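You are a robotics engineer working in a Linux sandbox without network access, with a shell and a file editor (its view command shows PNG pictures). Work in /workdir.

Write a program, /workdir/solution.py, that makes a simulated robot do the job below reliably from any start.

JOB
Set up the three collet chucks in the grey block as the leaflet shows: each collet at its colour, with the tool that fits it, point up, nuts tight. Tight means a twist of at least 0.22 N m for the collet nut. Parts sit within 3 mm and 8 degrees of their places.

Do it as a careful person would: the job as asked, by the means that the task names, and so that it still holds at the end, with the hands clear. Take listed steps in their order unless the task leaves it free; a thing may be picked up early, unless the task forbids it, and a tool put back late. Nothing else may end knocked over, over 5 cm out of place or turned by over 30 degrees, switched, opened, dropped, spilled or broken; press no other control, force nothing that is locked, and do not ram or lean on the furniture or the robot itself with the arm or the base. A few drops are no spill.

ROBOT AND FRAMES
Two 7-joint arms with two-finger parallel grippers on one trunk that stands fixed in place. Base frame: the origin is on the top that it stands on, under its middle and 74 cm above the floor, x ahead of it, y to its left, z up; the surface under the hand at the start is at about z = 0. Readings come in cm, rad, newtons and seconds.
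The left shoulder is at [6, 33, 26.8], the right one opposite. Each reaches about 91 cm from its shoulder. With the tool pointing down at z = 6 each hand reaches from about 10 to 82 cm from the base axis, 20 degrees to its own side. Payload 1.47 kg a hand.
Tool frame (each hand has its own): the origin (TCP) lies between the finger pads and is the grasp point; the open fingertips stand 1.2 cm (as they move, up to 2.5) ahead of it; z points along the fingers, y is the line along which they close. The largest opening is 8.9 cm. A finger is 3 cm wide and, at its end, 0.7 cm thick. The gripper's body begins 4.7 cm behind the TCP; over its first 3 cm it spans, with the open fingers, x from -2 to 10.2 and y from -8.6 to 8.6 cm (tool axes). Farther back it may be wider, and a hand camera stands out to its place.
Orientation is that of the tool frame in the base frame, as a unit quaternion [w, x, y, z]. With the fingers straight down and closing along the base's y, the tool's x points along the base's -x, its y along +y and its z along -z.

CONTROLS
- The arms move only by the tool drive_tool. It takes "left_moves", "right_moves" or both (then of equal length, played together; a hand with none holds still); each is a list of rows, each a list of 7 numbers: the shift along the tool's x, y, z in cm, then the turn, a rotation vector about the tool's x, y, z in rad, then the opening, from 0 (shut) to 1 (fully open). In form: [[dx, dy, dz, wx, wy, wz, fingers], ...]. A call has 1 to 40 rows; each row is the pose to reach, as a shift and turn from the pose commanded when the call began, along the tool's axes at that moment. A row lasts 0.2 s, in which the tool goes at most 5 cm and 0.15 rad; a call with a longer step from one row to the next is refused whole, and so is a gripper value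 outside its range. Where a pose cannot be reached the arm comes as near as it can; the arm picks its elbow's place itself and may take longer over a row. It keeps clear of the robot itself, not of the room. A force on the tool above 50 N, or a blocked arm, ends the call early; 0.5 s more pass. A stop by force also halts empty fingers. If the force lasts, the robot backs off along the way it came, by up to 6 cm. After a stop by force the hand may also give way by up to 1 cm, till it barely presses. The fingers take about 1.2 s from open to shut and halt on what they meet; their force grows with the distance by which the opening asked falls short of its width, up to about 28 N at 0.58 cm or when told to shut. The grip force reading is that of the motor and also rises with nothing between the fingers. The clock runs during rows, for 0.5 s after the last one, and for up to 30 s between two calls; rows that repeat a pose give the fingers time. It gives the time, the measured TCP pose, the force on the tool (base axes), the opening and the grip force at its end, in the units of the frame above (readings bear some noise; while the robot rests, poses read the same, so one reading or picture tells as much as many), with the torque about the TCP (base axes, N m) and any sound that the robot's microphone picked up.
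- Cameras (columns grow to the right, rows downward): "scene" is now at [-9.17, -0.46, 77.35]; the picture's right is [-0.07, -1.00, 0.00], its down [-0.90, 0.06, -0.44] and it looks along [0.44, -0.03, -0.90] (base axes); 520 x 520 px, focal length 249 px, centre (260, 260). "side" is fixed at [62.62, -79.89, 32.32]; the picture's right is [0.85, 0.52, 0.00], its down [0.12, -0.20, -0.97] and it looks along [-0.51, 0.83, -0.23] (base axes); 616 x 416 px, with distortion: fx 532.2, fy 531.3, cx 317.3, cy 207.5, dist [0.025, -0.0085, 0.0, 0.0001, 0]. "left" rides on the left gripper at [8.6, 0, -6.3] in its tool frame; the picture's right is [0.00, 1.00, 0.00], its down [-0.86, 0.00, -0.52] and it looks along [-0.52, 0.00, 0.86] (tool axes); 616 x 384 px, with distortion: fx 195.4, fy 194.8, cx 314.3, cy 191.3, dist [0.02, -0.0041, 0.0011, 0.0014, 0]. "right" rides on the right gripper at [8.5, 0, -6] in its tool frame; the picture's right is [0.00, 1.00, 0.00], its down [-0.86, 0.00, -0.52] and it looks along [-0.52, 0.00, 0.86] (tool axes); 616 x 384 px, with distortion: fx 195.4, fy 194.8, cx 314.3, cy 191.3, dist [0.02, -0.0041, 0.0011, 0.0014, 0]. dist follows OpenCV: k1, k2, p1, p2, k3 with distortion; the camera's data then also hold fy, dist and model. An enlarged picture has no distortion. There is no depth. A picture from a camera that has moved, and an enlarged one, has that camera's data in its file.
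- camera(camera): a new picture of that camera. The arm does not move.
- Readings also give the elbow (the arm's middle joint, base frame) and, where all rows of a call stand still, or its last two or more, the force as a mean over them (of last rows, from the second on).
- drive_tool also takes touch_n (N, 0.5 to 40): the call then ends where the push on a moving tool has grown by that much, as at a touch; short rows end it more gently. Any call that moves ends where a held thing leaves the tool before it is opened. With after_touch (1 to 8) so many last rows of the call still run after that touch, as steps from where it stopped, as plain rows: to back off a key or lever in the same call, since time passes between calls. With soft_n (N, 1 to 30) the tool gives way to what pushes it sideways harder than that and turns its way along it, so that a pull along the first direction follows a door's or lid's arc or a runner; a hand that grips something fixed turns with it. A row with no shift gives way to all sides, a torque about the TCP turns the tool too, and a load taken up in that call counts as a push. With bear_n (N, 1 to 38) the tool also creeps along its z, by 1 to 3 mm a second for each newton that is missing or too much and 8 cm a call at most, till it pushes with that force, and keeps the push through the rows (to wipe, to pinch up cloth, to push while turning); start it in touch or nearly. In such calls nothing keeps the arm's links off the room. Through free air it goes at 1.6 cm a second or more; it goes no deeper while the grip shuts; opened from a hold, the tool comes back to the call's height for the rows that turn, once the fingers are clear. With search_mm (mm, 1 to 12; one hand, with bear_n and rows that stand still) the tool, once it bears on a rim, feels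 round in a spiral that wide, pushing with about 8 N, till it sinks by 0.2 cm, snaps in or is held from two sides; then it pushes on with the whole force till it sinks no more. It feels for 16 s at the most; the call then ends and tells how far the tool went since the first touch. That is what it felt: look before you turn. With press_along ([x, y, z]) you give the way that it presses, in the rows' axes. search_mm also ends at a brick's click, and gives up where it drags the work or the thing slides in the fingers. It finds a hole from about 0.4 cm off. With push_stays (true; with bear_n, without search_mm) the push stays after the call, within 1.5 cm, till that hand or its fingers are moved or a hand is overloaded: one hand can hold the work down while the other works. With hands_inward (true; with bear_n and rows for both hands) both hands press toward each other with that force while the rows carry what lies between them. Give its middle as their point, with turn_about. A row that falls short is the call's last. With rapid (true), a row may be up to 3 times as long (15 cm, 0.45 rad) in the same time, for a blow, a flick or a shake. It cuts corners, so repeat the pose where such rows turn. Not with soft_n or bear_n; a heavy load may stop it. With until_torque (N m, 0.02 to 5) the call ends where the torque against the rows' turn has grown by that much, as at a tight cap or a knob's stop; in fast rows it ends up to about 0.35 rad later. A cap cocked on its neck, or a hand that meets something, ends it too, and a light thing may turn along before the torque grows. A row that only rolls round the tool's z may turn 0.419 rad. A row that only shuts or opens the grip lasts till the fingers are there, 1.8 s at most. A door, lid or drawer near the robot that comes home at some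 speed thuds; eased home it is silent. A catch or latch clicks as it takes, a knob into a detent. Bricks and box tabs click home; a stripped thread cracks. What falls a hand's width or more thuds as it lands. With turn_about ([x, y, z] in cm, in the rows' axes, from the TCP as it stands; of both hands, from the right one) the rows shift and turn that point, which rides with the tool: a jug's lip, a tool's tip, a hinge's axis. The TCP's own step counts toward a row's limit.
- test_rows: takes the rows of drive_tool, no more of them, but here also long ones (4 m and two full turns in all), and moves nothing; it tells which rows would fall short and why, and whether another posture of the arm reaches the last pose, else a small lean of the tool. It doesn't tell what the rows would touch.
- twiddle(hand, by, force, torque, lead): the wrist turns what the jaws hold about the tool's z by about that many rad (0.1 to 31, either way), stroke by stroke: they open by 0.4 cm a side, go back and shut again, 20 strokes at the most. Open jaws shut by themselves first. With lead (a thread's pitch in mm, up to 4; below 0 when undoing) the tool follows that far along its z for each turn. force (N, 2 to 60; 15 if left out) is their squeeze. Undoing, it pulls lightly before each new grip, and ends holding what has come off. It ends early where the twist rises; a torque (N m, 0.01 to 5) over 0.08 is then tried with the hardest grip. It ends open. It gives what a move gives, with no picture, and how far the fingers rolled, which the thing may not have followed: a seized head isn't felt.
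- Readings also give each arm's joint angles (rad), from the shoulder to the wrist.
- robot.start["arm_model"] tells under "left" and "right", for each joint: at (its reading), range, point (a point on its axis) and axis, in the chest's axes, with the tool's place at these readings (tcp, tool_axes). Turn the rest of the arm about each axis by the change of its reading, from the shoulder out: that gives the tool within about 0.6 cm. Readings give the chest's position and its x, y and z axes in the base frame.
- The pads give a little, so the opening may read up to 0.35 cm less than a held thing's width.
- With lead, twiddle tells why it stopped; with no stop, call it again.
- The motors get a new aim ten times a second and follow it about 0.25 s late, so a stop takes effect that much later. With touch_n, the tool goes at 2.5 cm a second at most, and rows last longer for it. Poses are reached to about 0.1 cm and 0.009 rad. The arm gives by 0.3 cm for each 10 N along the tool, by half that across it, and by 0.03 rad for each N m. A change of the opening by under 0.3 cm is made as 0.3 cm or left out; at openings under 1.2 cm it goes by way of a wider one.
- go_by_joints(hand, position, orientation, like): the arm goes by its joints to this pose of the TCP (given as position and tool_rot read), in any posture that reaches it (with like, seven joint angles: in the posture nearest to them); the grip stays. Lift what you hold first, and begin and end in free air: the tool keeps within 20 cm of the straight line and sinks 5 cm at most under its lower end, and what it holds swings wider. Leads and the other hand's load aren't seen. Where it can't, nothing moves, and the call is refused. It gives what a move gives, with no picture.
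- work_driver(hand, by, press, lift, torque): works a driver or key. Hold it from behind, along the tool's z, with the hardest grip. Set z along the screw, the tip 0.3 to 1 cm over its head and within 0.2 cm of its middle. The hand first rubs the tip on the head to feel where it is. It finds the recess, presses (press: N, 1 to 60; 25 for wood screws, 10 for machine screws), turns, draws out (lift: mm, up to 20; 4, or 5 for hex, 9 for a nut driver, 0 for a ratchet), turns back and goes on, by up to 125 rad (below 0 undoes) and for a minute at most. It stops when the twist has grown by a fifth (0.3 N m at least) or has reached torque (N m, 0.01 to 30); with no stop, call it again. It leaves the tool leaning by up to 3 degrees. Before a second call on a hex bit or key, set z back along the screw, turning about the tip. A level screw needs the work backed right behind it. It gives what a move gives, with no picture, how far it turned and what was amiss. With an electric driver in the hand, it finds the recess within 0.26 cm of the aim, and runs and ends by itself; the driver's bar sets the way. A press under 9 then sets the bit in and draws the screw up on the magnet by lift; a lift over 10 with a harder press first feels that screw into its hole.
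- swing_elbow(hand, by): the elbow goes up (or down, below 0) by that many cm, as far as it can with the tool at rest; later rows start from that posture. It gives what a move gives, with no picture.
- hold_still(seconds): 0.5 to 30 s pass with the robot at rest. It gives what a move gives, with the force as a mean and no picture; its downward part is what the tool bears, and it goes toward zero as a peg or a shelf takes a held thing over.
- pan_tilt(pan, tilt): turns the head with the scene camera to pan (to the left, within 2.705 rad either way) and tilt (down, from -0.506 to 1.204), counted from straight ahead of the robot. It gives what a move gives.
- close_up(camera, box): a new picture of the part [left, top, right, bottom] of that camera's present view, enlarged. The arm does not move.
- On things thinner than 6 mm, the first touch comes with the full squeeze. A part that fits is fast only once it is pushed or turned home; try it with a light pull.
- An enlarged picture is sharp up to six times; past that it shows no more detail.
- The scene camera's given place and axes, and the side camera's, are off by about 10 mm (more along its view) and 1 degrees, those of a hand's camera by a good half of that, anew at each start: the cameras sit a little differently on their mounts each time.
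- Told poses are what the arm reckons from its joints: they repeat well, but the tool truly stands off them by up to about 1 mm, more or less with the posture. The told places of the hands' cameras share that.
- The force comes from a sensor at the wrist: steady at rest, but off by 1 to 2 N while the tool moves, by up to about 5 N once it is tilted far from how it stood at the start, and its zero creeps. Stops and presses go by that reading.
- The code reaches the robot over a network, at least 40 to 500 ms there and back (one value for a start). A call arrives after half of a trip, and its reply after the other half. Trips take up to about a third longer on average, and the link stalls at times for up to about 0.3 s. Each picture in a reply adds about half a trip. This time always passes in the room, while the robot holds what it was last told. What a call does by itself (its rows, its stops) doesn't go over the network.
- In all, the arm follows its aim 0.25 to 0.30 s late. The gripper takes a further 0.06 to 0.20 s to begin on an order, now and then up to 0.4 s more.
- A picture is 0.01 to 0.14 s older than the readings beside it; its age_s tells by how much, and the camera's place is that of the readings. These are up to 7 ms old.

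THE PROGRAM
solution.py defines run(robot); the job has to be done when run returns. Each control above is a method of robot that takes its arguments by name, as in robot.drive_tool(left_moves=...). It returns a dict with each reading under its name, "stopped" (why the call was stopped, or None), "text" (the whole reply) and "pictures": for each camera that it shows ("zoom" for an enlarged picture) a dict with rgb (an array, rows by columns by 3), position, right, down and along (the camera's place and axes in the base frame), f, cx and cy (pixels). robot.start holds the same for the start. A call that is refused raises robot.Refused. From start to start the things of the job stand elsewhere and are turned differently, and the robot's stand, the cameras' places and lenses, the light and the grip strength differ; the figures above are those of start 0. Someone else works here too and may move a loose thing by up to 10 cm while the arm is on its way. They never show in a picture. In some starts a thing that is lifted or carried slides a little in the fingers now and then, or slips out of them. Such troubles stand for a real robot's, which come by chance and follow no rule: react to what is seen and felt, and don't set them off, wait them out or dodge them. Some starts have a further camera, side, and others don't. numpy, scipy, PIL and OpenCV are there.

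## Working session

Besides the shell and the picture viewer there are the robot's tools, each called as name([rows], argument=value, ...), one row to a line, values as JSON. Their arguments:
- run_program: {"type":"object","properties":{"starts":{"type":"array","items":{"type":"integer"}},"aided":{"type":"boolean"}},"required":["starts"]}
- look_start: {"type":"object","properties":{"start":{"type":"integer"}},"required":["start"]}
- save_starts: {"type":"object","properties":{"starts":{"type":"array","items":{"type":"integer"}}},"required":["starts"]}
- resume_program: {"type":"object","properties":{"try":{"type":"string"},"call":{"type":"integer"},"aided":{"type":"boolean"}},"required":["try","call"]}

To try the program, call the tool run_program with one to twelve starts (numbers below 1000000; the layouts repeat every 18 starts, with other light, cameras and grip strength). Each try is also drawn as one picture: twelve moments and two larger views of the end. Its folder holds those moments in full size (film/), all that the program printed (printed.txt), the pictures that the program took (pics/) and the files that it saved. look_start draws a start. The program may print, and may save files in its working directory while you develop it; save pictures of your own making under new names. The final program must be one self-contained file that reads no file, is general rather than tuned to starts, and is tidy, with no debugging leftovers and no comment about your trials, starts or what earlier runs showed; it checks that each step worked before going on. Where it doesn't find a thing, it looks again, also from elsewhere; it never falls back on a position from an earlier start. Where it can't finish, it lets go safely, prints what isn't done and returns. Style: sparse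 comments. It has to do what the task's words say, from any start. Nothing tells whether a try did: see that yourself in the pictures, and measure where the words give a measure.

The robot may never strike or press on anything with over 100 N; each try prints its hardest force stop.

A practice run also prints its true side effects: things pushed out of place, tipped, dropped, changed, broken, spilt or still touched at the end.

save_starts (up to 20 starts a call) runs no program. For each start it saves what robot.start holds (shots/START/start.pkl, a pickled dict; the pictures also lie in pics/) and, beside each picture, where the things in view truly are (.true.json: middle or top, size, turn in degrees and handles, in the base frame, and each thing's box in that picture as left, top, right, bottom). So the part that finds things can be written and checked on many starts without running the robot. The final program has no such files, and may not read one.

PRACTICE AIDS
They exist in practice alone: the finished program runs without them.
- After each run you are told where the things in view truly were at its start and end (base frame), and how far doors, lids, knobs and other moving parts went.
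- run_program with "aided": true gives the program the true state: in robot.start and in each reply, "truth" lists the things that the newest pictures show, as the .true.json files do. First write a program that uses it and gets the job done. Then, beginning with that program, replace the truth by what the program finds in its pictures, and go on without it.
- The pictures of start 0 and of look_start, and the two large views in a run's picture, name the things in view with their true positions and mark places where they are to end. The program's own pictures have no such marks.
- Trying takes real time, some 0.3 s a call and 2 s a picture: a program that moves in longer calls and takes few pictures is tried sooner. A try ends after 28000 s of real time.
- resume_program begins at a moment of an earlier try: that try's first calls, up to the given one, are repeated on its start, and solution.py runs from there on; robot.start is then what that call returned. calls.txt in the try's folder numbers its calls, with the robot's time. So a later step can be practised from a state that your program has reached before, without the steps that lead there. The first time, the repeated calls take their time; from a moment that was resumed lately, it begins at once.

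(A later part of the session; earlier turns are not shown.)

```bash
cd /workdir; cat src/h_job.py
```

```text
# ---------------------------------------------------------------- planning looks and grips

AIRSPACE = 10.0  # hands travel above this, since loose things may have been moved
PLAY = 1.6  # how much wider than a part the fingers open
GRID = np.stack(np.meshgrid(np.arange(0, 65, 4), np.arange(-68, 69, 4), [0], indexing="ij"), -1)[:, :, 0].astype(float)
NUT_TIGHT = 9.57

# seat and entry: heights of the part's foot when it is home and when it begins to go in; drop: how far it may fall home
Part = namedtuple("Part", "shape seat entry drop")
# the fingers end at low along the part, which is that wide between the levels in span
Hold = namedtuple("Hold", "cost low span width pitches")


class Socket:
    """One place in the grey block, with the parts that go there in their order."""

    def __init__(self, k):
        self.name, self.y = ("red", "blue", "yellow")[k], SOCKETS[k]
        self.parts = [Part(CHUCK, 0.62, BLOCK_TOP, 1.5), Part(COLLETS[k], 7.85, 10.22, 1.2),
                      Part(TOOLS[k], 6.6, 11.25, 3.0), Part(NUT, 10.06, 15.4, 1.0)]
        self.filled, self.tight, self.stack = 0, False, None

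    part = property(lambda self: self.parts[self.filled])

    def shape(self):
        """What shows of the parts that are in."""
        chuck, collet, tool, nut = self.parts
        shown = [(part.shape, part.seat, part.entry) for part in self.parts[:self.filled]]
        if self.filled == 4:
            foot = NUT_TIGHT if self.tight else nut.seat
            shown = [shown[0], (NUT, foot, 0), (tool.shape, tool.seat, foot + NUT.length)]
        return Shape("stack", DARK, [(material, corners + foot * Z, normal) for shape, foot, level in shown
                                     for material, corners, normal in shape.above(level - foot)])


def look_routes(hand, point, distance, radius, solids, slant):
    """Poses from which the hand's camera sees the point, best at that slant (degrees) from the vertical."""
    routes = []
    angles = (15, 15), (30, 30), (0, 12), (0, 30), (30, 12), (45, 25), (45, 10), (-15, 30), (-30, 25)
    for yaw, (pitch, off), stretch in itertools.product(range(0, 360, 30), angles, (1, 1.25, 1.6)):
        R = facing(rad(yaw), rad(pitch))
        eye = point - stretch * distance * R @ (-np.sin(rad(off)), 0, np.cos(rad(off)))
        cost = abs(abs(off - pitch) - slant) / 15 + abs(pitch) / 90 + 3 * (stretch - 1)
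        routes.append(Route(cost, [pose(eye - R @ hand.camera.mount[:3, 3], R)], tag=eye))
    spots = point + 0.6 * radius * np.array([0 * X, 0 * X, X, Y, -X, -Y]) + Z
    sights = np.array([np.linspace(route.tag, spots, 14, axis=1)[:, :-2] for route in routes])
    hidden = clearance(sights, 0.8, solids + hand.arm(1) + hand.other.body() + POLE) < 0
    return [route.dearer(4 * share) for route, share in zip(routes, hidden.mean(1))]


def lean(T):
    """The angle between the fingers and straight down."""
    return angle_between(T[:3, 2], -Z)


def pitch_of(axis):
    """The pitch of a hand that holds a part upright whose axis, in the tool frame, is this."""
    return np.arctan2(axis[0], -axis[2])


def descent(cost, G, width, load=EMPTY, rise=0.0, tag=None, slant=0 * Z, play=PLAY):
    """The route that comes down from the airspace to G, straight or at a slant."""
    rise = max(rise, AIRSPACE + 1.4 - lowest_point(G, width, load))
    return Route(cost, [shifted(G, (Z + slant) * rise), G], width + play, tag)


def holds(shape, lying, cramped=False):
    usual, square = (0, 15, 30, 40, 50, 60), (75, 90)
    if shape is CHUCK and lying:
        return [Hold(0, 4.6, (4.8, 6.7), 4.5, (30, 40, 50, 60, 80)), Hold(1, 1.6, (3.6, 4.8), 3.1, (70, 80, 90)),
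                Hold(1, 7.2, (6.7, 9.4), 3.05, (30, 45, 60) * cramped)]
    if shape is CHUCK:
        return [Hold(0, 6.9, (6.7, 9.4), 3.05, usual)]
    if shape is NUT:
        return [Hold(0, 0.2 if lying else 0.5, (0, 1.8), 3.7, usual + square * lying)]
    if shape in TOOLS and lying:
        return [Hold(abs(low - 3.8) / 2, low, (0, 8.4), 2 * shape.radius, square + (30, 45, 60) * cramped)
                for low in (3.8, 2.2, 5.4, 7)[:4 if cramped else 2]]
    if shape in TOOLS:
        return [Hold(0, 5.5, (0, 8.4), 2 * shape.radius, usual)]
    return [Hold(0, 1.4 if lying else 2.2, (0.7, 3.4), 1.95, usual + square * lying),
            Hold(2, None, (0.7, 3.4), 1.95, () if lying else (30, 40, 50, 60))]


def grip_pose(R, foot, axis, hold, floor=0.0):
    """The tool pose, turned as R, that holds a part so. With no low, the pads' upper corners pinch its top."""
    pitch = pitch_of(R.T @ axis)
    side, sin, cos = 1 if pitch >= 0 else -1, abs(np.sin(pitch)), np.cos(pitch)
    low, inset = hold.low, np.interp(np.degrees(abs(pitch)), (0, 15, 55, 90), (1.5, 1.05, 0, -1))
    if low is None:
        low, inset = hold.span[1] - 0.6 - 3 * sin, 3 * cos - 0.45
    tip = tip_reach(hold.width)
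    G = pose(foot + axis * low - R @ (side * (inset * cos - 1.5), 0, tip + inset * sin), R)
    corners = [(x, y, tip) for x in (-1.5, 1.5) for y in (-hold.width / 2 - PLAY, hold.width / 2 + PLAY)]
    return shifted(G, Z * max(0, floor + 0.15 - apply(G, corners)[:, 2].min()))


def grip_routes(thing, cramped):
    """Routes down to the grips on a thing, with the holds as tags. For a cramped place there are awkward ones too."""
    shape, floor = thing.shape, apply(thing.T, thing.shape.corners)[:, 2].min()
    lying, inverted = bool(abs(thing.axis[2]) < 0.7), thing.axis[2] < -0.7
    ends = [(thing.T[:3, 3], thing.axis), (apply(thing.T, Z * shape.length), -thing.axis)]
    rolls = (0, 12, -12, 24, -24)[:5 if shape is CHUCK or cramped and shape not in TOOLS else 1]
    yaws = [half + roll for half in (0, 180) for roll in rolls] if lying else range(0, 360, 15)
    routes = []
    for (foot, axis), hold in itertools.product(ends if lying and cramped and shape is not CHUCK else [ends[int(inverted)]],
                                                holds(shape, lying, cramped)):
        frame = rot(Z * bearing(axis)) @ rot(Y * angle_between(Z, axis)) if lying else np.eye(3)
        levels = np.linspace(*hold.span, 60)
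        for yaw, pitch in itertools.product(yaws, {*hold.pitches, *-np.array(hold.pitches)}):
            G = grip_pose(frame @ facing(rad(yaw), rad(pitch)), foot, axis, hold, floor)
            x, _, z = apply(inverse(G), foot + levels[:, None] * axis).T - np.array([[0], [0], [tip_reach(hold.width)]])
            contact = np.ptp(hold.span) * ((np.abs(x) < 1.5) & (z < 0) & (z > -3.5)).mean()
            if lean(G) < rad(62) and contact > 0.4 and not (inverted and abs(pitch) < 30):
                leans = np.abs([np.degrees(lean(G)), 90 - abs(pitch) if inverted else pitch])
                cost = hold.cost + leans.sum() / 90 + (leans ** 2).sum() / 5000 + 2 * max(0, 1.2 - contact) + 3 * abs(G[2, 1])
                slants = [0 * Z] + [0.7 * unit(-G[:3, 2] * (1, 1, 0))] * int(cramped and lean(G) > 0.4 and floor < 0.2)
                routes += [descent(cost + norm(slant) + 2 * (PLAY - play), G, hold.width, shape.balls(inverse(G) @ thing.T),
                                   tag=hold, slant=slant, play=play) for slant in slants for play in (PLAY, 0.7)[:1 + cramped]]
    return routes


def likeliest_grip(believed, seen, length, eye, pivot):
    """Weighs a part's pose as seen from the eye against no slip, a slide, a tilt about the pivot, or both."""
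    ends, across, centre = np.outer((0, length), Z), pivot[:3, 1], pivot[:3, 3]
    axis = believed[:3, 2]
    aside = np.cross(across, axis)
    model, observed = [], []
    for before, after in zip(apply(believed, ends), apply(seen, ends)):
        ray = unit(before - eye)
        for sense in (np.cross(across, ray) / 0.08, ray / 0.35):
            model.append(np.array([aside, axis, np.cross(across, before - centre)]) @ sense)
            observed.append((after - before) @ sense)
    model, options = np.array(model), []
    for odds, spread in ((0.8, (0.06, 0.08, 0.006)), (0.08, (0.06, 0.6, 0.006)), (0.08, (0.06, 0.08, 0.15)), (0.04, (0.4, 0.6, 0.25))):
        prior = np.diag(spread) ** 2
        scatter = model @ prior @ model.T + np.eye(4)
        weighted = np.linalg.solve(scatter, observed)
        options.append((np.log(odds) - (weighted @ observed + np.linalg.slogdet(scatter)[1]) / 2, prior @ model.T @ weighted))
    p = max(options, key=lambda option: option[0])[1]
    spin = rotvec(seen[:3, :3] @ believed[:3, :3].T) @ axis
    T = turned(turned(believed, 0.5 * spin * axis, believed[:3, 3]), across * p[2], centre)
    return shifted(T, p[0] * aside + p[1] * axis)


# ---------------------------------------------------------------- the job

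class Job:
    def __init__(self, robot):
        readings = dict(robot.start)
        left, right = self.hands = [Hand(robot, name, readings) for name in ("left", "right")]
        left.other, right.other = right, left
        self.world, self.sockets = World(), [Socket(k) for k in range(3)]
        self.hand, self.parked, self.way_up = right, [], Z
        self.eyes, self.last_seen, self.taken_from = deque(maxlen=8), {}, None
        self.bare = np.zeros(GRID.shape[:2], np.float32)

    def do(self):
        self.search(lambda: not any(self.world.missing(shape) for shape in self.world.due), np.array([30, -8, 0]), 27, 9)
        if not self.world.every(BLOCK):
            raise Trouble("the grey block was not found")
        for stage in range(4):
            for socket in self.sockets * 3:
                if socket.filled == stage:
                    self.fill(socket)
                if socket.filled == 4 and not socket.tight:
                    self.tighten(socket)
            for socket in self.sockets:
                if socket.filled == stage:
                    raise Trouble(f"the {socket.part.shape.name} could not be set in at {socket.name}")

    def undone(self):
        return ([f"{part.shape.name} at {socket.name}" for socket in self.sockets for part in socket.parts[socket.filled:]]
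                + [f"tightening at {socket.name}" for socket in self.sockets if not socket.tight])

    # -- getting about

    def obstacles(self, *left_out):
        unseen = [Solid(pose((68, 0, 13)), (22, 90, 14))] if self.world.missing(LEAFLET) else []
        return self.world.solids(self.hand.held, *left_out) + unseen

    def airspace(self, *left_out):
        return self.obstacles(*left_out) + [Solid(pose((35, 0, 0)), (45, 90, AIRSPACE))]

    def hands_for(self, *points):
        """The hands that reach the first point, the best for all the points first."""
        def radii(hand):
            return norm((np.array(points) - hand.chain.base)[:, :2], axis=1)

        def cost(hand):
            return (np.maximum(0, 20 - radii(hand)) + np.maximum(0, radii(hand) - 52)).sum() + 4 * (hand is not self.hand)

        return sorted([hand for hand in self.hands if radii(hand)[0] < 76], key=cost)

    def park(self, hand):
        side = np.sign(hand.chain.base[1])
        routes = [Route(0.05 * (x - 8), [pose((x, side * 68, 32), facing(rad(yaw)))]) for x in (8, 20) for yaw in (0, 180, 90, -90)]
        if hand not in self.parked and hand.go(routes, self.airspace()):
            self.parked.append(hand)

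    def use(self, hand):
        self.park(hand.other)
        self.hand, self.parked = hand, [h for h in self.parked if h is not hand]

    def rise(self, by=0.0):
        """Takes the hand up into the airspace the way it came down."""
        hand, way, self.way_up = self.hand, self.way_up, Z
        by = max(by, AIRSPACE + 1.4 - lowest_point(hand.aim, hand.width, hand.load))
        if by > 0.2:
            hand.drive(paced(hand.aim, [shifted(hand.aim, way * by)], step=1.4))

    # -- looking

    def look(self, point, distance, radius, slant=0, hands=None):
        for hand in hands or self.hands_for(point):
            self.use(hand)
            routes = [route.dearer(1.5 * sum(norm(route.tag - eye) < 11 for eye in self.eyes))
                      for route in look_routes(hand, point, distance, radius, self.world.solids(), slant)]
            if hand.go(routes, self.airspace()):
                if not hand.camera.calibrated:
                    hand.camera.calibrate(point)
                if hand.opening < 1:
                    hand.set_gap(OPENING)
                view = hand.camera.take(around(point, radius))
                self.eyes.append(view.T[:3, 3])
                return view
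        return None

    def employ(self, hand, point):
        """Takes up work near that point with a hand whose camera has been calibrated."""
        self.use(hand)
        for _ in range(3):
            if not hand.camera.calibrated:
                self.look(point * (1, 1, 0), 38, 17, hands=[hand])

    def search(self, done, near, spread, looks):
        """Looks over the table, most closely round near, until done() holds."""
        unseen = np.exp(-0.5 * (norm((GRID - near)[..., :2], axis=-1) / spread) ** 2) + 0.01
        for k in range(looks):
            if done():
                break
            heaps = cv2.GaussianBlur(unseen, (0, 0), 3, borderType=cv2.BORDER_CONSTANT)
            point = GRID[np.unravel_index(heaps.argmax(), heaps.shape)]
            view = self.look(point, 42 if spread > 20 else 36, 22 if spread > 20 else 17, 20 * (k % 3 == 2 and k > 2))
            unseen *= np.where(norm(GRID - point, axis=-1) < 14, 0.6, 1)
            if view:
                self.world.observe(view)
                backdrop = self.world.backdrop(view)
                clear = np.where(backdrop == TABLE, view.likeness[TABLE], ~view.blocked)
                clear = cv2.blur(clear.astype(np.float32), (25, 25))
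                uv = view.project(GRID + 2 * Z)
                aside = norm((GRID - view.T[:3, 3])[..., :2], axis=-1)
                plain = view.inside(uv, 20) & (lookup(clear, uv) > 0.8) & (aside < 36)
                unseen *= np.where(plain, np.where(aside < 6, 0.3, 0.06), 1)
                self.bare[plain] = 1
        return done()

    def forget(self, thing):
        self.world.things = [t for t in self.world.things if thing not in (t, t.holder)]
        self.world.doubted.append(thing)
        self.last_seen[thing.shape] = thing.middle

    def seat_pose(self, socket, z):
        base = socket.stack.T if socket.stack else self.world.every(BLOCK)[0].T @ pose((0, socket.y, 0))
        return shifted(base, Z * z)

    def locate(self, socket, view):
        """Fits what the socket's next part goes into, and trusts the picture across its rays only."""
        target, frame = socket.stack or self.world.every(BLOCK)[0], self.seat_pose(socket, 0)
        masks = self.world.masks(view, target)
        T, support = fit_pose(view, target.shape, [target.T], frame, (0.3, 0.3, 0, 0, 0, 0.02, 0), 0.45, masks)
        if support > 0.45:
            mouth = frame[:3, 3] + Z * apply(target.T, target.shape.corners)[:, 2].max()
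            shift, ray = apply(T @ inverse(target.T), mouth) - mouth, unit(mouth - view.T[:3, 3])
            target.T, target.error = shifted(T, -(ray @ shift) * ray * (1, 1, 0)), 0.1
< truncated lines 278-351 >
... hand.set_gap(0)
        world.expect_in_rack(shape, False)
        if not -0.45 < hand.width - hold.width < 0.3:
            hand.set_gap(route.width + 1)
            self.forget(thing)
            raise Trouble(f"the fingers did not close on the {shape.name}")
        grip = inverse(hand.T) @ thing.T
        centre = apply(grip, Z * np.mean(hold.span))
        hand.hold(thing, shifted(turned(grip, swing(grip[:3, 2], unit(grip[:3, 2] * (1, 0, 1))), centre), -Y * centre[1]))
        self.taken_from = hand.aim
        self.rise()

    def regripped(self, G, planned, thing):
        """The grip G, planned for the thing at another pose, moved along with it."""
        if thing:
            middle = apply(planned, thing.shape.middle)
            turn = swing(planned[:3, 2], thing.axis)
            G = shifted(turned(G, Z * turn[2], middle), thing.middle - middle)
            if norm(thing.middle - middle) < 1.5 and norm(turn) < 0.25 and hand_gap(G, self.obstacles(thing), self.hand.width) > -0.1:
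                return G
        raise Trouble("a part has been moved")

    def measure_grip(self, view):
        """Finds how the held part sits between the fingers."""
        hand, shape, believed = self.hand, self.hand.held.shape, self.hand.held.T
        near_half = Shape("fingers", DARK, [(m, np.maximum(c, (0, -99, -99)), n) for m, c, n in fingers_shape(hand.width).pieces], [None])
        hidden = cv2.dilate(near_half.paint(view.linkage().astype(np.uint8), view, hand.T, 1), np.ones((7, 7))) > 0
        masks = self.world.backdrop(view, hand.held), hidden
        ends = apply(inverse(hand.T) @ believed, np.linspace(0, shape.length, 30)[:, None] * Z)
        pivot = hand.T @ pose(ends[norm(ends - Z * (tip_reach(hand.width) - 1.2), axis=1).argmin()])
        slips = itertools.product((0, 0.45, 0.9, 1.35, -0.45), (0, *np.outer((0.1, 0.2, 0.33, 0.5, 0.7), (1, -1)).ravel()))
        starts = [turned(shifted(believed, -Z * slide), pivot[:3, 1] * tilt, pivot[:3, 3])
                  for slide, tilt in sorted(slips, key=lambda slip: abs(slip[0] - 0.2) + 5 * abs(slip[1]))]
        spread = 0.2, 0.05, 0.3, 0.01, 0.05, 0.01, 0.05 * (shape is CHUCK)
        T, support = fit_pose(view, shape, starts[:1], pivot, spread, 0.3, masks, even=True)
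        if support < 0.8:
            slipped = fit_pose(view, shape, starts[1:], pivot, spread, 0.3, masks, enough=0.8, even=True)
            T, support = slipped if slipped[1] > support + 0.08 else (T, support)
        tilt = angle_between(T[:3, 2], believed[:3, 2])
        if support > 0.55 + 0.3 * tilt:
            if tilt < 0.3:
                T = likeliest_grip(believed, T, shape.length, view.T[:3, 3], pivot)
            hand.hold(hand.held, inverse(hand.T) @ T)

    def let_go(self):
        thing = self.hand.disown()
        self.hand.set_gap(self.hand.width + PLAY)
        return thing

    def rest_routes(self, socket, thing, grip, width):
        """Routes that stand or lay a held thing on a free spot from which it can be taken to the socket."""
        shape, spots, seat = thing.shape, GRID.reshape(-1, 3), self.seat_pose(socket, 0)[:3, 3]
        solids = self.obstacles(thing) + POLE + [solid for hand in self.hands for solid in hand.chain.column]
        radii = np.array([norm(spots - hand.chain.base, axis=1) for hand in (self.hand, self.hands_for(seat)[0])])
        cost = (np.maximum(0, 7 + shape.span - clearance(spots[:, None] + Z, 0, solids, 13)) / 2 + norm(spots - seat, axis=1) / 30
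                + (np.maximum(0, 28 - radii) / 5 + np.maximum(0, radii - 50) / 8).sum(0) + 9 * (1 - cv2.blur(self.bare, (3, 3)).ravel()))
        stances = ([(0, 80), (0, -80), (0, 0)] if shape is CHUCK else [(0, 90), (0, -90), (3, 60), (3, -60)] if shape in TOOLS
                   else [(0, 0), (3, 90), (3, -90)])
        routes = []
        for k, (extra, tilt), yaw in itertools.product(np.argsort(cost)[:5], stances, range(0, 360, 45)):
            T = shape.settled(pose(turn=facing(rad(yaw), pitch_of(grip[:3, 2]) + rad(tilt))) @ grip)
            T = shifted(T, spots[k] - apply(T, shape.middle) * (1, 1, 0))
            G = T @ inverse(grip)
            if lean(G) < rad(63):
                wrists = spots[k] + np.outer((8, 16), unit(T[:3, 2] + Z)) + 3 * Z
                extra += max(0, 5 - clearance(wrists, 5, solids))
                G = shifted(G, Z * max(0, 0.3 - lowest_point(G, width)))
                routes.append(descent(cost[k] - cost.min() + extra + lean(G), G, width, shape.balls(grip)))
        return routes

    def free_hand(self, socket):
        """Gets the hand empty and into the airspace. What it holds is set down, or else put back."""
        hand = self.hand
        self.rise()
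        if hand.held:
            self.measure_grip(hand.camera.take(apply(hand.held.T, hand.held.shape.corners)))
            routes = self.rest_routes(socket, hand.held, hand.grip, hand.width)
            route = hand.go(routes + [descent(9, self.taken_from, hand.width, hand.load)], self.airspace(), self.obstacles())
            hand.feel(shifted(route.poses[1], -Z) if route else shifted(hand.aim, -Z * hand.aim[2, 3]), step=0.35, touch=3)
            thing = self.let_go()
            thing.T, thing.error = thing.shape.settled(thing.T, self.world.berth(thing.shape, thing.T)[0]), 0.7
            self.rise()

    # -- putting in

    def seat_routes(self, socket, grip, width):
        """Routes that bring a part with that grip to its seat; their tags are its spins. A chuck's slots should meet the keys."""
        shape, seat, entry, drop = socket.part
        return [descent(2.5 * (shape is CHUCK and spin % 180 > 0), self.seat_pose(socket, seat + drop) @ pose(turn=turn) @ inverse(grip),
                        width, shape.balls(grip), entry + 3.5 - seat - drop, turn)
                for spin in range(0, 360, 15) for turn in [rot(Z * rad(spin))]]

    def insert(self, socket):
        """Lowers the held part into its place and lets go of it. Tells whether it was felt to be home."""
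        hand, part = self.hand, socket.part
        for _ in range(4):
            route = hand.go(self.seat_routes(socket, hand.grip, hand.width), self.airspace(), self.obstacles())
            if not route:
                raise Trouble(f"the {part.shape.name} has to be taken anew for the {socket.name} place")
            mouth = self.seat_pose(socket, part.entry)[:3, 3]
            view = hand.camera.take(np.vstack([apply(hand.held.T, part.shape.corners + 0.5 * Z), around(mouth, 1.5),
                                               around(mouth * (1, 1, 0) + 7 * Z, 3.5)]))
            self.measure_grip(view)
            self.locate(socket, view)
            G = self.seat_pose(socket, part.seat) @ pose(turn=route.tag) @ inverse(hand.grip)
            off = inverse(route.poses[1]) @ shifted(G, Z * part.drop)
            if norm(off[:3, 3]) < 1.2 and norm(rotvec(off[:3, :3])) < 0.1:
                short = self.lower(socket, G, keyed=part.shape is CHUCK and abs(route.tag[0, 1]) < 0.1 and hand.width < 4)
                if short < part.drop + 0.3:
                    self.let_go().holder = socket
                    self.rise(min(8, part.shape.length + 1.5) if part.shape is not NUT else 8)
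                    return abs(short) < 0.25
                self.rise(part.entry + 3 - hand.held.T[2, 3])
        raise Trouble(f"the {part.shape.name} does not go in at {socket.name}")

    def lower(self, socket, G, keyed):
        """Feels the held part down to its seat at G. Gives how far above the seat it stays; infinite if it slid off aside."""
        hand, part = self.hand, socket.part

        def short():
            return hand.held.T[2, 3] - part.seat

        def over(T, rise=0.0):
            return shifted(T, Z * (hand.aim[2, 3] - T[2, 3] + rise))

        hand.feel(over(G), shifted(G, -Z * 0.6), step=0.3)
        if short() > part.drop + 0.3 and short() < part.entry - part.seat + 0.6:
            hand.drive([hand.aim] * 3, bear_n=6, search_mm=4, press_along=(-hand.aim[2, :3]).tolist())
            if norm((hand.aim - G)[:2, 3]) > 0.65:
                return np.inf
        for angle in (3, -3, 6, -6) if keyed else ():
            if 0.68 < short() < 1.1:
                again = turned(G, Z * rad(angle), self.seat_pose(socket, 0)[:3, 3])
                hand.drive(paced(hand.aim, [over(hand.aim, 0.8), over(again, 0.8)], 0.6, 0.05))
                hand.feel(shifted(again, -Z * 0.6), step=0.25)
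        return short()

    def sight(self, socket, part, view, felt_home):
        """Where a picture shows the part standing in the socket, and how well it bears that out."""
        shape, seat = part.shape, self.seat_pose(socket, part.seat)
        top = shape.cut({CHUCK: 4.75, NUT: 0}.get(shape, shape.length - 1.2))
        rises = [0] if felt_home else (0, 0.83) if shape is CHUCK else np.arange(0, part.entry - part.seat, 0.5)
        thing = next((t for t in self.world.every(shape) if t.holder is socket), None) or Thing(shape, seat)
        spread = 0.04, 0.04, 0.03 if felt_home else 0.3, 0, 0, 0, 0.1 * (shape is CHUCK)
        T, support = fit_pose(view, top, [shifted(seat, Z * z) for z in rises], seat, spread, 0.25, self.world.masks(view, thing), 0.8)
        return spun_to_slots(view, T) if shape is CHUCK and T[2, 3] > part.seat + 0.25 else T, support

    def examine(self, socket, part, felt_home=False):
        """Looks at a part in the socket, from elsewhere too unless it is plainly home. Gives its pose, or None."""
        top = self.seat_pose(socket, part.seat + part.shape.length)[:3, 3]
        best = None, 0.5
        for k in range(4):
            view = self.look(top - Z, 21, 6, 50) if k else self.hand.camera.take(np.vstack([around(top - z * Z, 3.2) for z in (0, 3)]))
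            if view:
                T, support = self.sight(socket, part, view, felt_home and k < 2)
                if support > 0.6 and T[2, 3] < part.seat + 0.25:
                    return T
                best = max(best, (T, support), key=lambda seen: seen[1])
                if k and best[1] > 0.6 and (part.shape is CHUCK or k > 1):
                    break
        return best[0]

    def confirm(self, socket, felt_home):
        """Checks that the socket's next part is home, and counts it as done."""
        part, world = socket.part, self.world
        T = self.examine(socket, part, felt_home)
        world.things = [t for t in world.things if not (t.shape is part.shape and t.holder is socket)]
        if T is None:
            self.last_seen[part.shape] = self.seat_pose(socket, 0)[:3, 3]
            raise Trouble(f"the {part.shape.name} is not in its place")
        if T[2, 3] > part.seat + 0.25:
            world.things.append(Thing(part.shape, T, holder=socket))
            raise Trouble(f"the {part.shape.name} stands too high")
        world.due[part.shape] -= 1
        socket.filled += 1
        if socket.stack:
            socket.stack.shape = socket.shape()
        else:
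            socket.stack = Thing(socket.shape(), self.seat_pose(socket, 0), holder=socket)
            world.things.append(socket.stack)

    def fill(self, socket):
        """Tries to get the socket's next part seated."""
        fell_there, self.world.doubted = False, []
        for _ in range(7):
            try:
                self.free_hand(socket)
                if fell_there:
                    fell_there = False
                    return self.confirm(socket, False)
                self.pick(socket)
                return self.confirm(socket, self.insert(socket))
            except Trouble as trouble:
                print(f"{socket.name}: {trouble}")
                if isinstance(trouble, Lost):
                    fell_there = norm((trouble.thing.middle - self.seat_pose(socket, 0)[:3, 3])[:2]) < 3
                    self.give_up_on(trouble.thing)

    def give_up_on(self, thing):
        """Takes note of a part that has slipped out, and gets the hand clear of it."""
        world = self.world
        self.forget(thing)
        world.fallen.add(thing.shape)
        world.expect_in_rack(thing.shape, any(norm((rack.middle - thing.middle)[:2]) < 6 for rack in world.every(RACK)))
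        self.hand.set_gap(OPENING / 2)
        self.rise(5)
        self.hand.rest(2)

    def twist(self, socket, by):
        """Grips the socket's nut and turns it on or, below 0, back. Tells whether it has come tight."""
        nut, hold = socket.parts[3], holds(NUT, False)[0]
        seat = self.seat_pose(socket, nut.seat)[:3, 3]
        routes = [descent(0, grip_pose(facing(rad(yaw)), seat, Z, hold), hold.width, rise=7.5) for yaw in range(0, 360, 15)]
        for hand in self.hands_for(seat):
            self.employ(hand, seat)
            route = hand.go(routes, self.airspace(), self.obstacles(socket.stack))
            if route:
                break
        else:
            raise Trouble(f"the nut at {socket.name} is out of reach")
        hand.set_gap(route.width)
        self.locate(socket, hand.camera.take(np.vstack([around(seat + z * Z, 3) for z in (-3.5, 3)])))
        off, why = self.seat_pose(socket, nut.seat)[:3, 3] - seat, None
        if hand.feel(*[shifted(T, off) for T in route.poses]):
            for _ in range(3 if by > 0 else 1):
                why = why or hand.call("twiddle", hand=hand.name, by=by, force=25, torque=0.35, lead=1.5 * np.sign(by))["stopped"]
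                hand.aim = hand.T
            hand.set_gap(route.width)
        self.rise(7.5)
        return "torque asked for" in (why or "")

    def tighten(self, socket):
        """Tries to run the nut down and twist it tight. One that binds too high is backed off."""
        for _ in range(2):
            try:
                self.rise()
                if self.twist(socket, 25):
                    T = self.examine(socket, socket.parts[3]._replace(seat=NUT_TIGHT))
                    socket.tight = T is not None and T[2, 3] < NUT_TIGHT + 0.3
                    if socket.tight:
                        socket.stack.shape = socket.shape()
                        return
                    self.twist(socket, -10)
            except Trouble as trouble:
                print(f"{socket.name}: {trouble}")

    def withdraw(self):
        """Sets down what is still held, and takes both hands clear."""
        socket = next((socket for socket in self.sockets if not socket.tight), self.sockets[0])
        for step, argument in [(self.free_hand, socket)] * 2 + [(self.park, self.hand), (self.park, self.hand.other)]:
            try:
                step(argument)
            except (Trouble, self.hand.robot.Refused) as trouble:
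                print(f"While withdrawing: {trouble}.")


def run(robot):
    job = Job(robot)
    try:
        job.do()
    except (Trouble, robot.Refused) as trouble:
        print(f"Stopped: {trouble}.")
    job.withdraw()
    print("Not done: " + ", ".join(job.undone()) + "." if job.undone() else "All three chucks are set up.")
```

```bash
cd /workdir; sed -n 275,355p src/h_job.py
```

```text
            mouth = frame[:3, 3] + Z * apply(target.T, target.shape.corners)[:, 2].max()
            shift, ray = apply(T @ inverse(target.T), mouth) - mouth, unit(mouth - view.T[:3, 3])
            target.T, target.error = shifted(T, -(ray @ shift) * ray * (1, 1, 0)), 0.1

    # -- taking up and setting down

    def candidates(self, socket):
        """The parts that could go into the socket next, the one to take first at the front."""
        seat = self.seat_pose(socket, 0)[:3, 3]
        things = [t for t in self.world.every(socket.part.shape) if t.holder is socket or t.holder not in self.sockets]
        return sorted(things, key=lambda t: (t.holder is not socket, t.upright, norm(t.middle - seat)))

    def approach(self, socket):
        """Brings a hand over a part that the socket needs next. Gives the part and the route down to it."""
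        world, shape, seat = self.world, socket.part.shape, self.seat_pose(socket, 0)[:3, 3]
        if not self.search(lambda: self.candidates(socket), self.last_seen.get(shape, seat), 14, 12):
            world.doubted = []
            world.expect_in_rack(shape, True)
            raise Trouble(f"the {shape.name} was not found")
        things = self.candidates(socket)
        for cramped, direct, thing in itertools.product((False, True), (True, False), things):
            near = self.obstacles(thing)
            routes = [route for route in grip_routes(thing, cramped) if hand_gap(route.poses[1], near, route.width) > 0]

            def onward(plan):
                grip = inverse(plan.route.poses[1]) @ thing.T
                stance = Stance(plan.route.poses[0], plan.q, plan.route.tag.width, shape.balls(grip))
                ends = (self.seat_routes(socket, grip, stance.width) if direct else
                        self.rest_routes(socket, thing, grip, stance.width))
                plans = Planner(self.hand, stance, self.airspace(thing), near).plans(ends, batch=6, effort=7)
                return next((plan.cost for plan in plans), np.inf)

            for hand in self.hands_for(thing.middle, seat) if routes else []:
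                self.employ(hand, thing.middle)
                route = hand.go(routes, self.airspace(), near, onward)
                if route:
                    hand.set_gap(route.width)
                    return thing, route
        for thing in things:
            view = thing.error > 0.2 and self.look(thing.middle, 21, 11)
            if view:
                world.observe(view)
            elif thing in world.things and thing.holder is not socket:
                self.forget(thing)
        raise Trouble(f"the {shape.name} is out of reach")

    def pick(self, socket):
        """Takes up the socket's next part."""
        thing, route = self.approach(socket)
        hand, world, shape, hold = self.hand, self.world, thing.shape, route.tag
        G, planned = route.poses[1], thing.T
        self.last_seen[shape] = thing.middle
        if thing.holder is not socket:
            world.observe(hand.camera.take(around(thing.middle, 10)))
            thing = min(self.candidates(socket), key=lambda t: norm(t.middle - thing.middle), default=None)
            G = self.regripped(G, planned, thing)
        way = (route.poses[0] - route.poses[1])[:3, 3]
        self.way_up = way = way / way[2]
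        above = way * max(0, apply(thing.T, shape.corners)[:, 2].max() + 2 - lowest_point(G, route.width))
        if not hand.feel(shifted(G, way * (hand.aim[2, 3] - G[2, 3])), shifted(G, above)):
            raise Trouble(f"something is in the way to the {shape.name}")
        if thing.holder is not socket:
            planned = thing.T
            view = hand.camera.take(around(thing.middle, shape.span + 1))
            fitted = thing.holder or thing
            if world.refine(fitted, view, 0.35) < 0.5 and world.refine(fitted, view, 0.7) < 0.45:
                self.forget(fitted)
                raise Trouble(f"the {shape.name} is not where it was")
            if shape is CHUCK and not thing.upright:
                thing.T = spun_to_slots(view, thing.T)
            G = self.regripped(G, planned, thing)
        flat = shape in TOOLS and not thing.upright
        hand.feel(shifted(G, above), shifted(G, -0.35 * flat * Z), step=0.35, touch=3)
        if hand.aim[2, 3] > G[2, 3] + 0.3:
            raise Trouble(f"the fingers met something at the {shape.name}")

        hand.set_gap(0)
        world.expect_in_rack(shape, False)
        if not -0.45 < hand.width - hold.width < 0.3:
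            hand.set_gap(route.width + 1)
            self.forget(thing)
```

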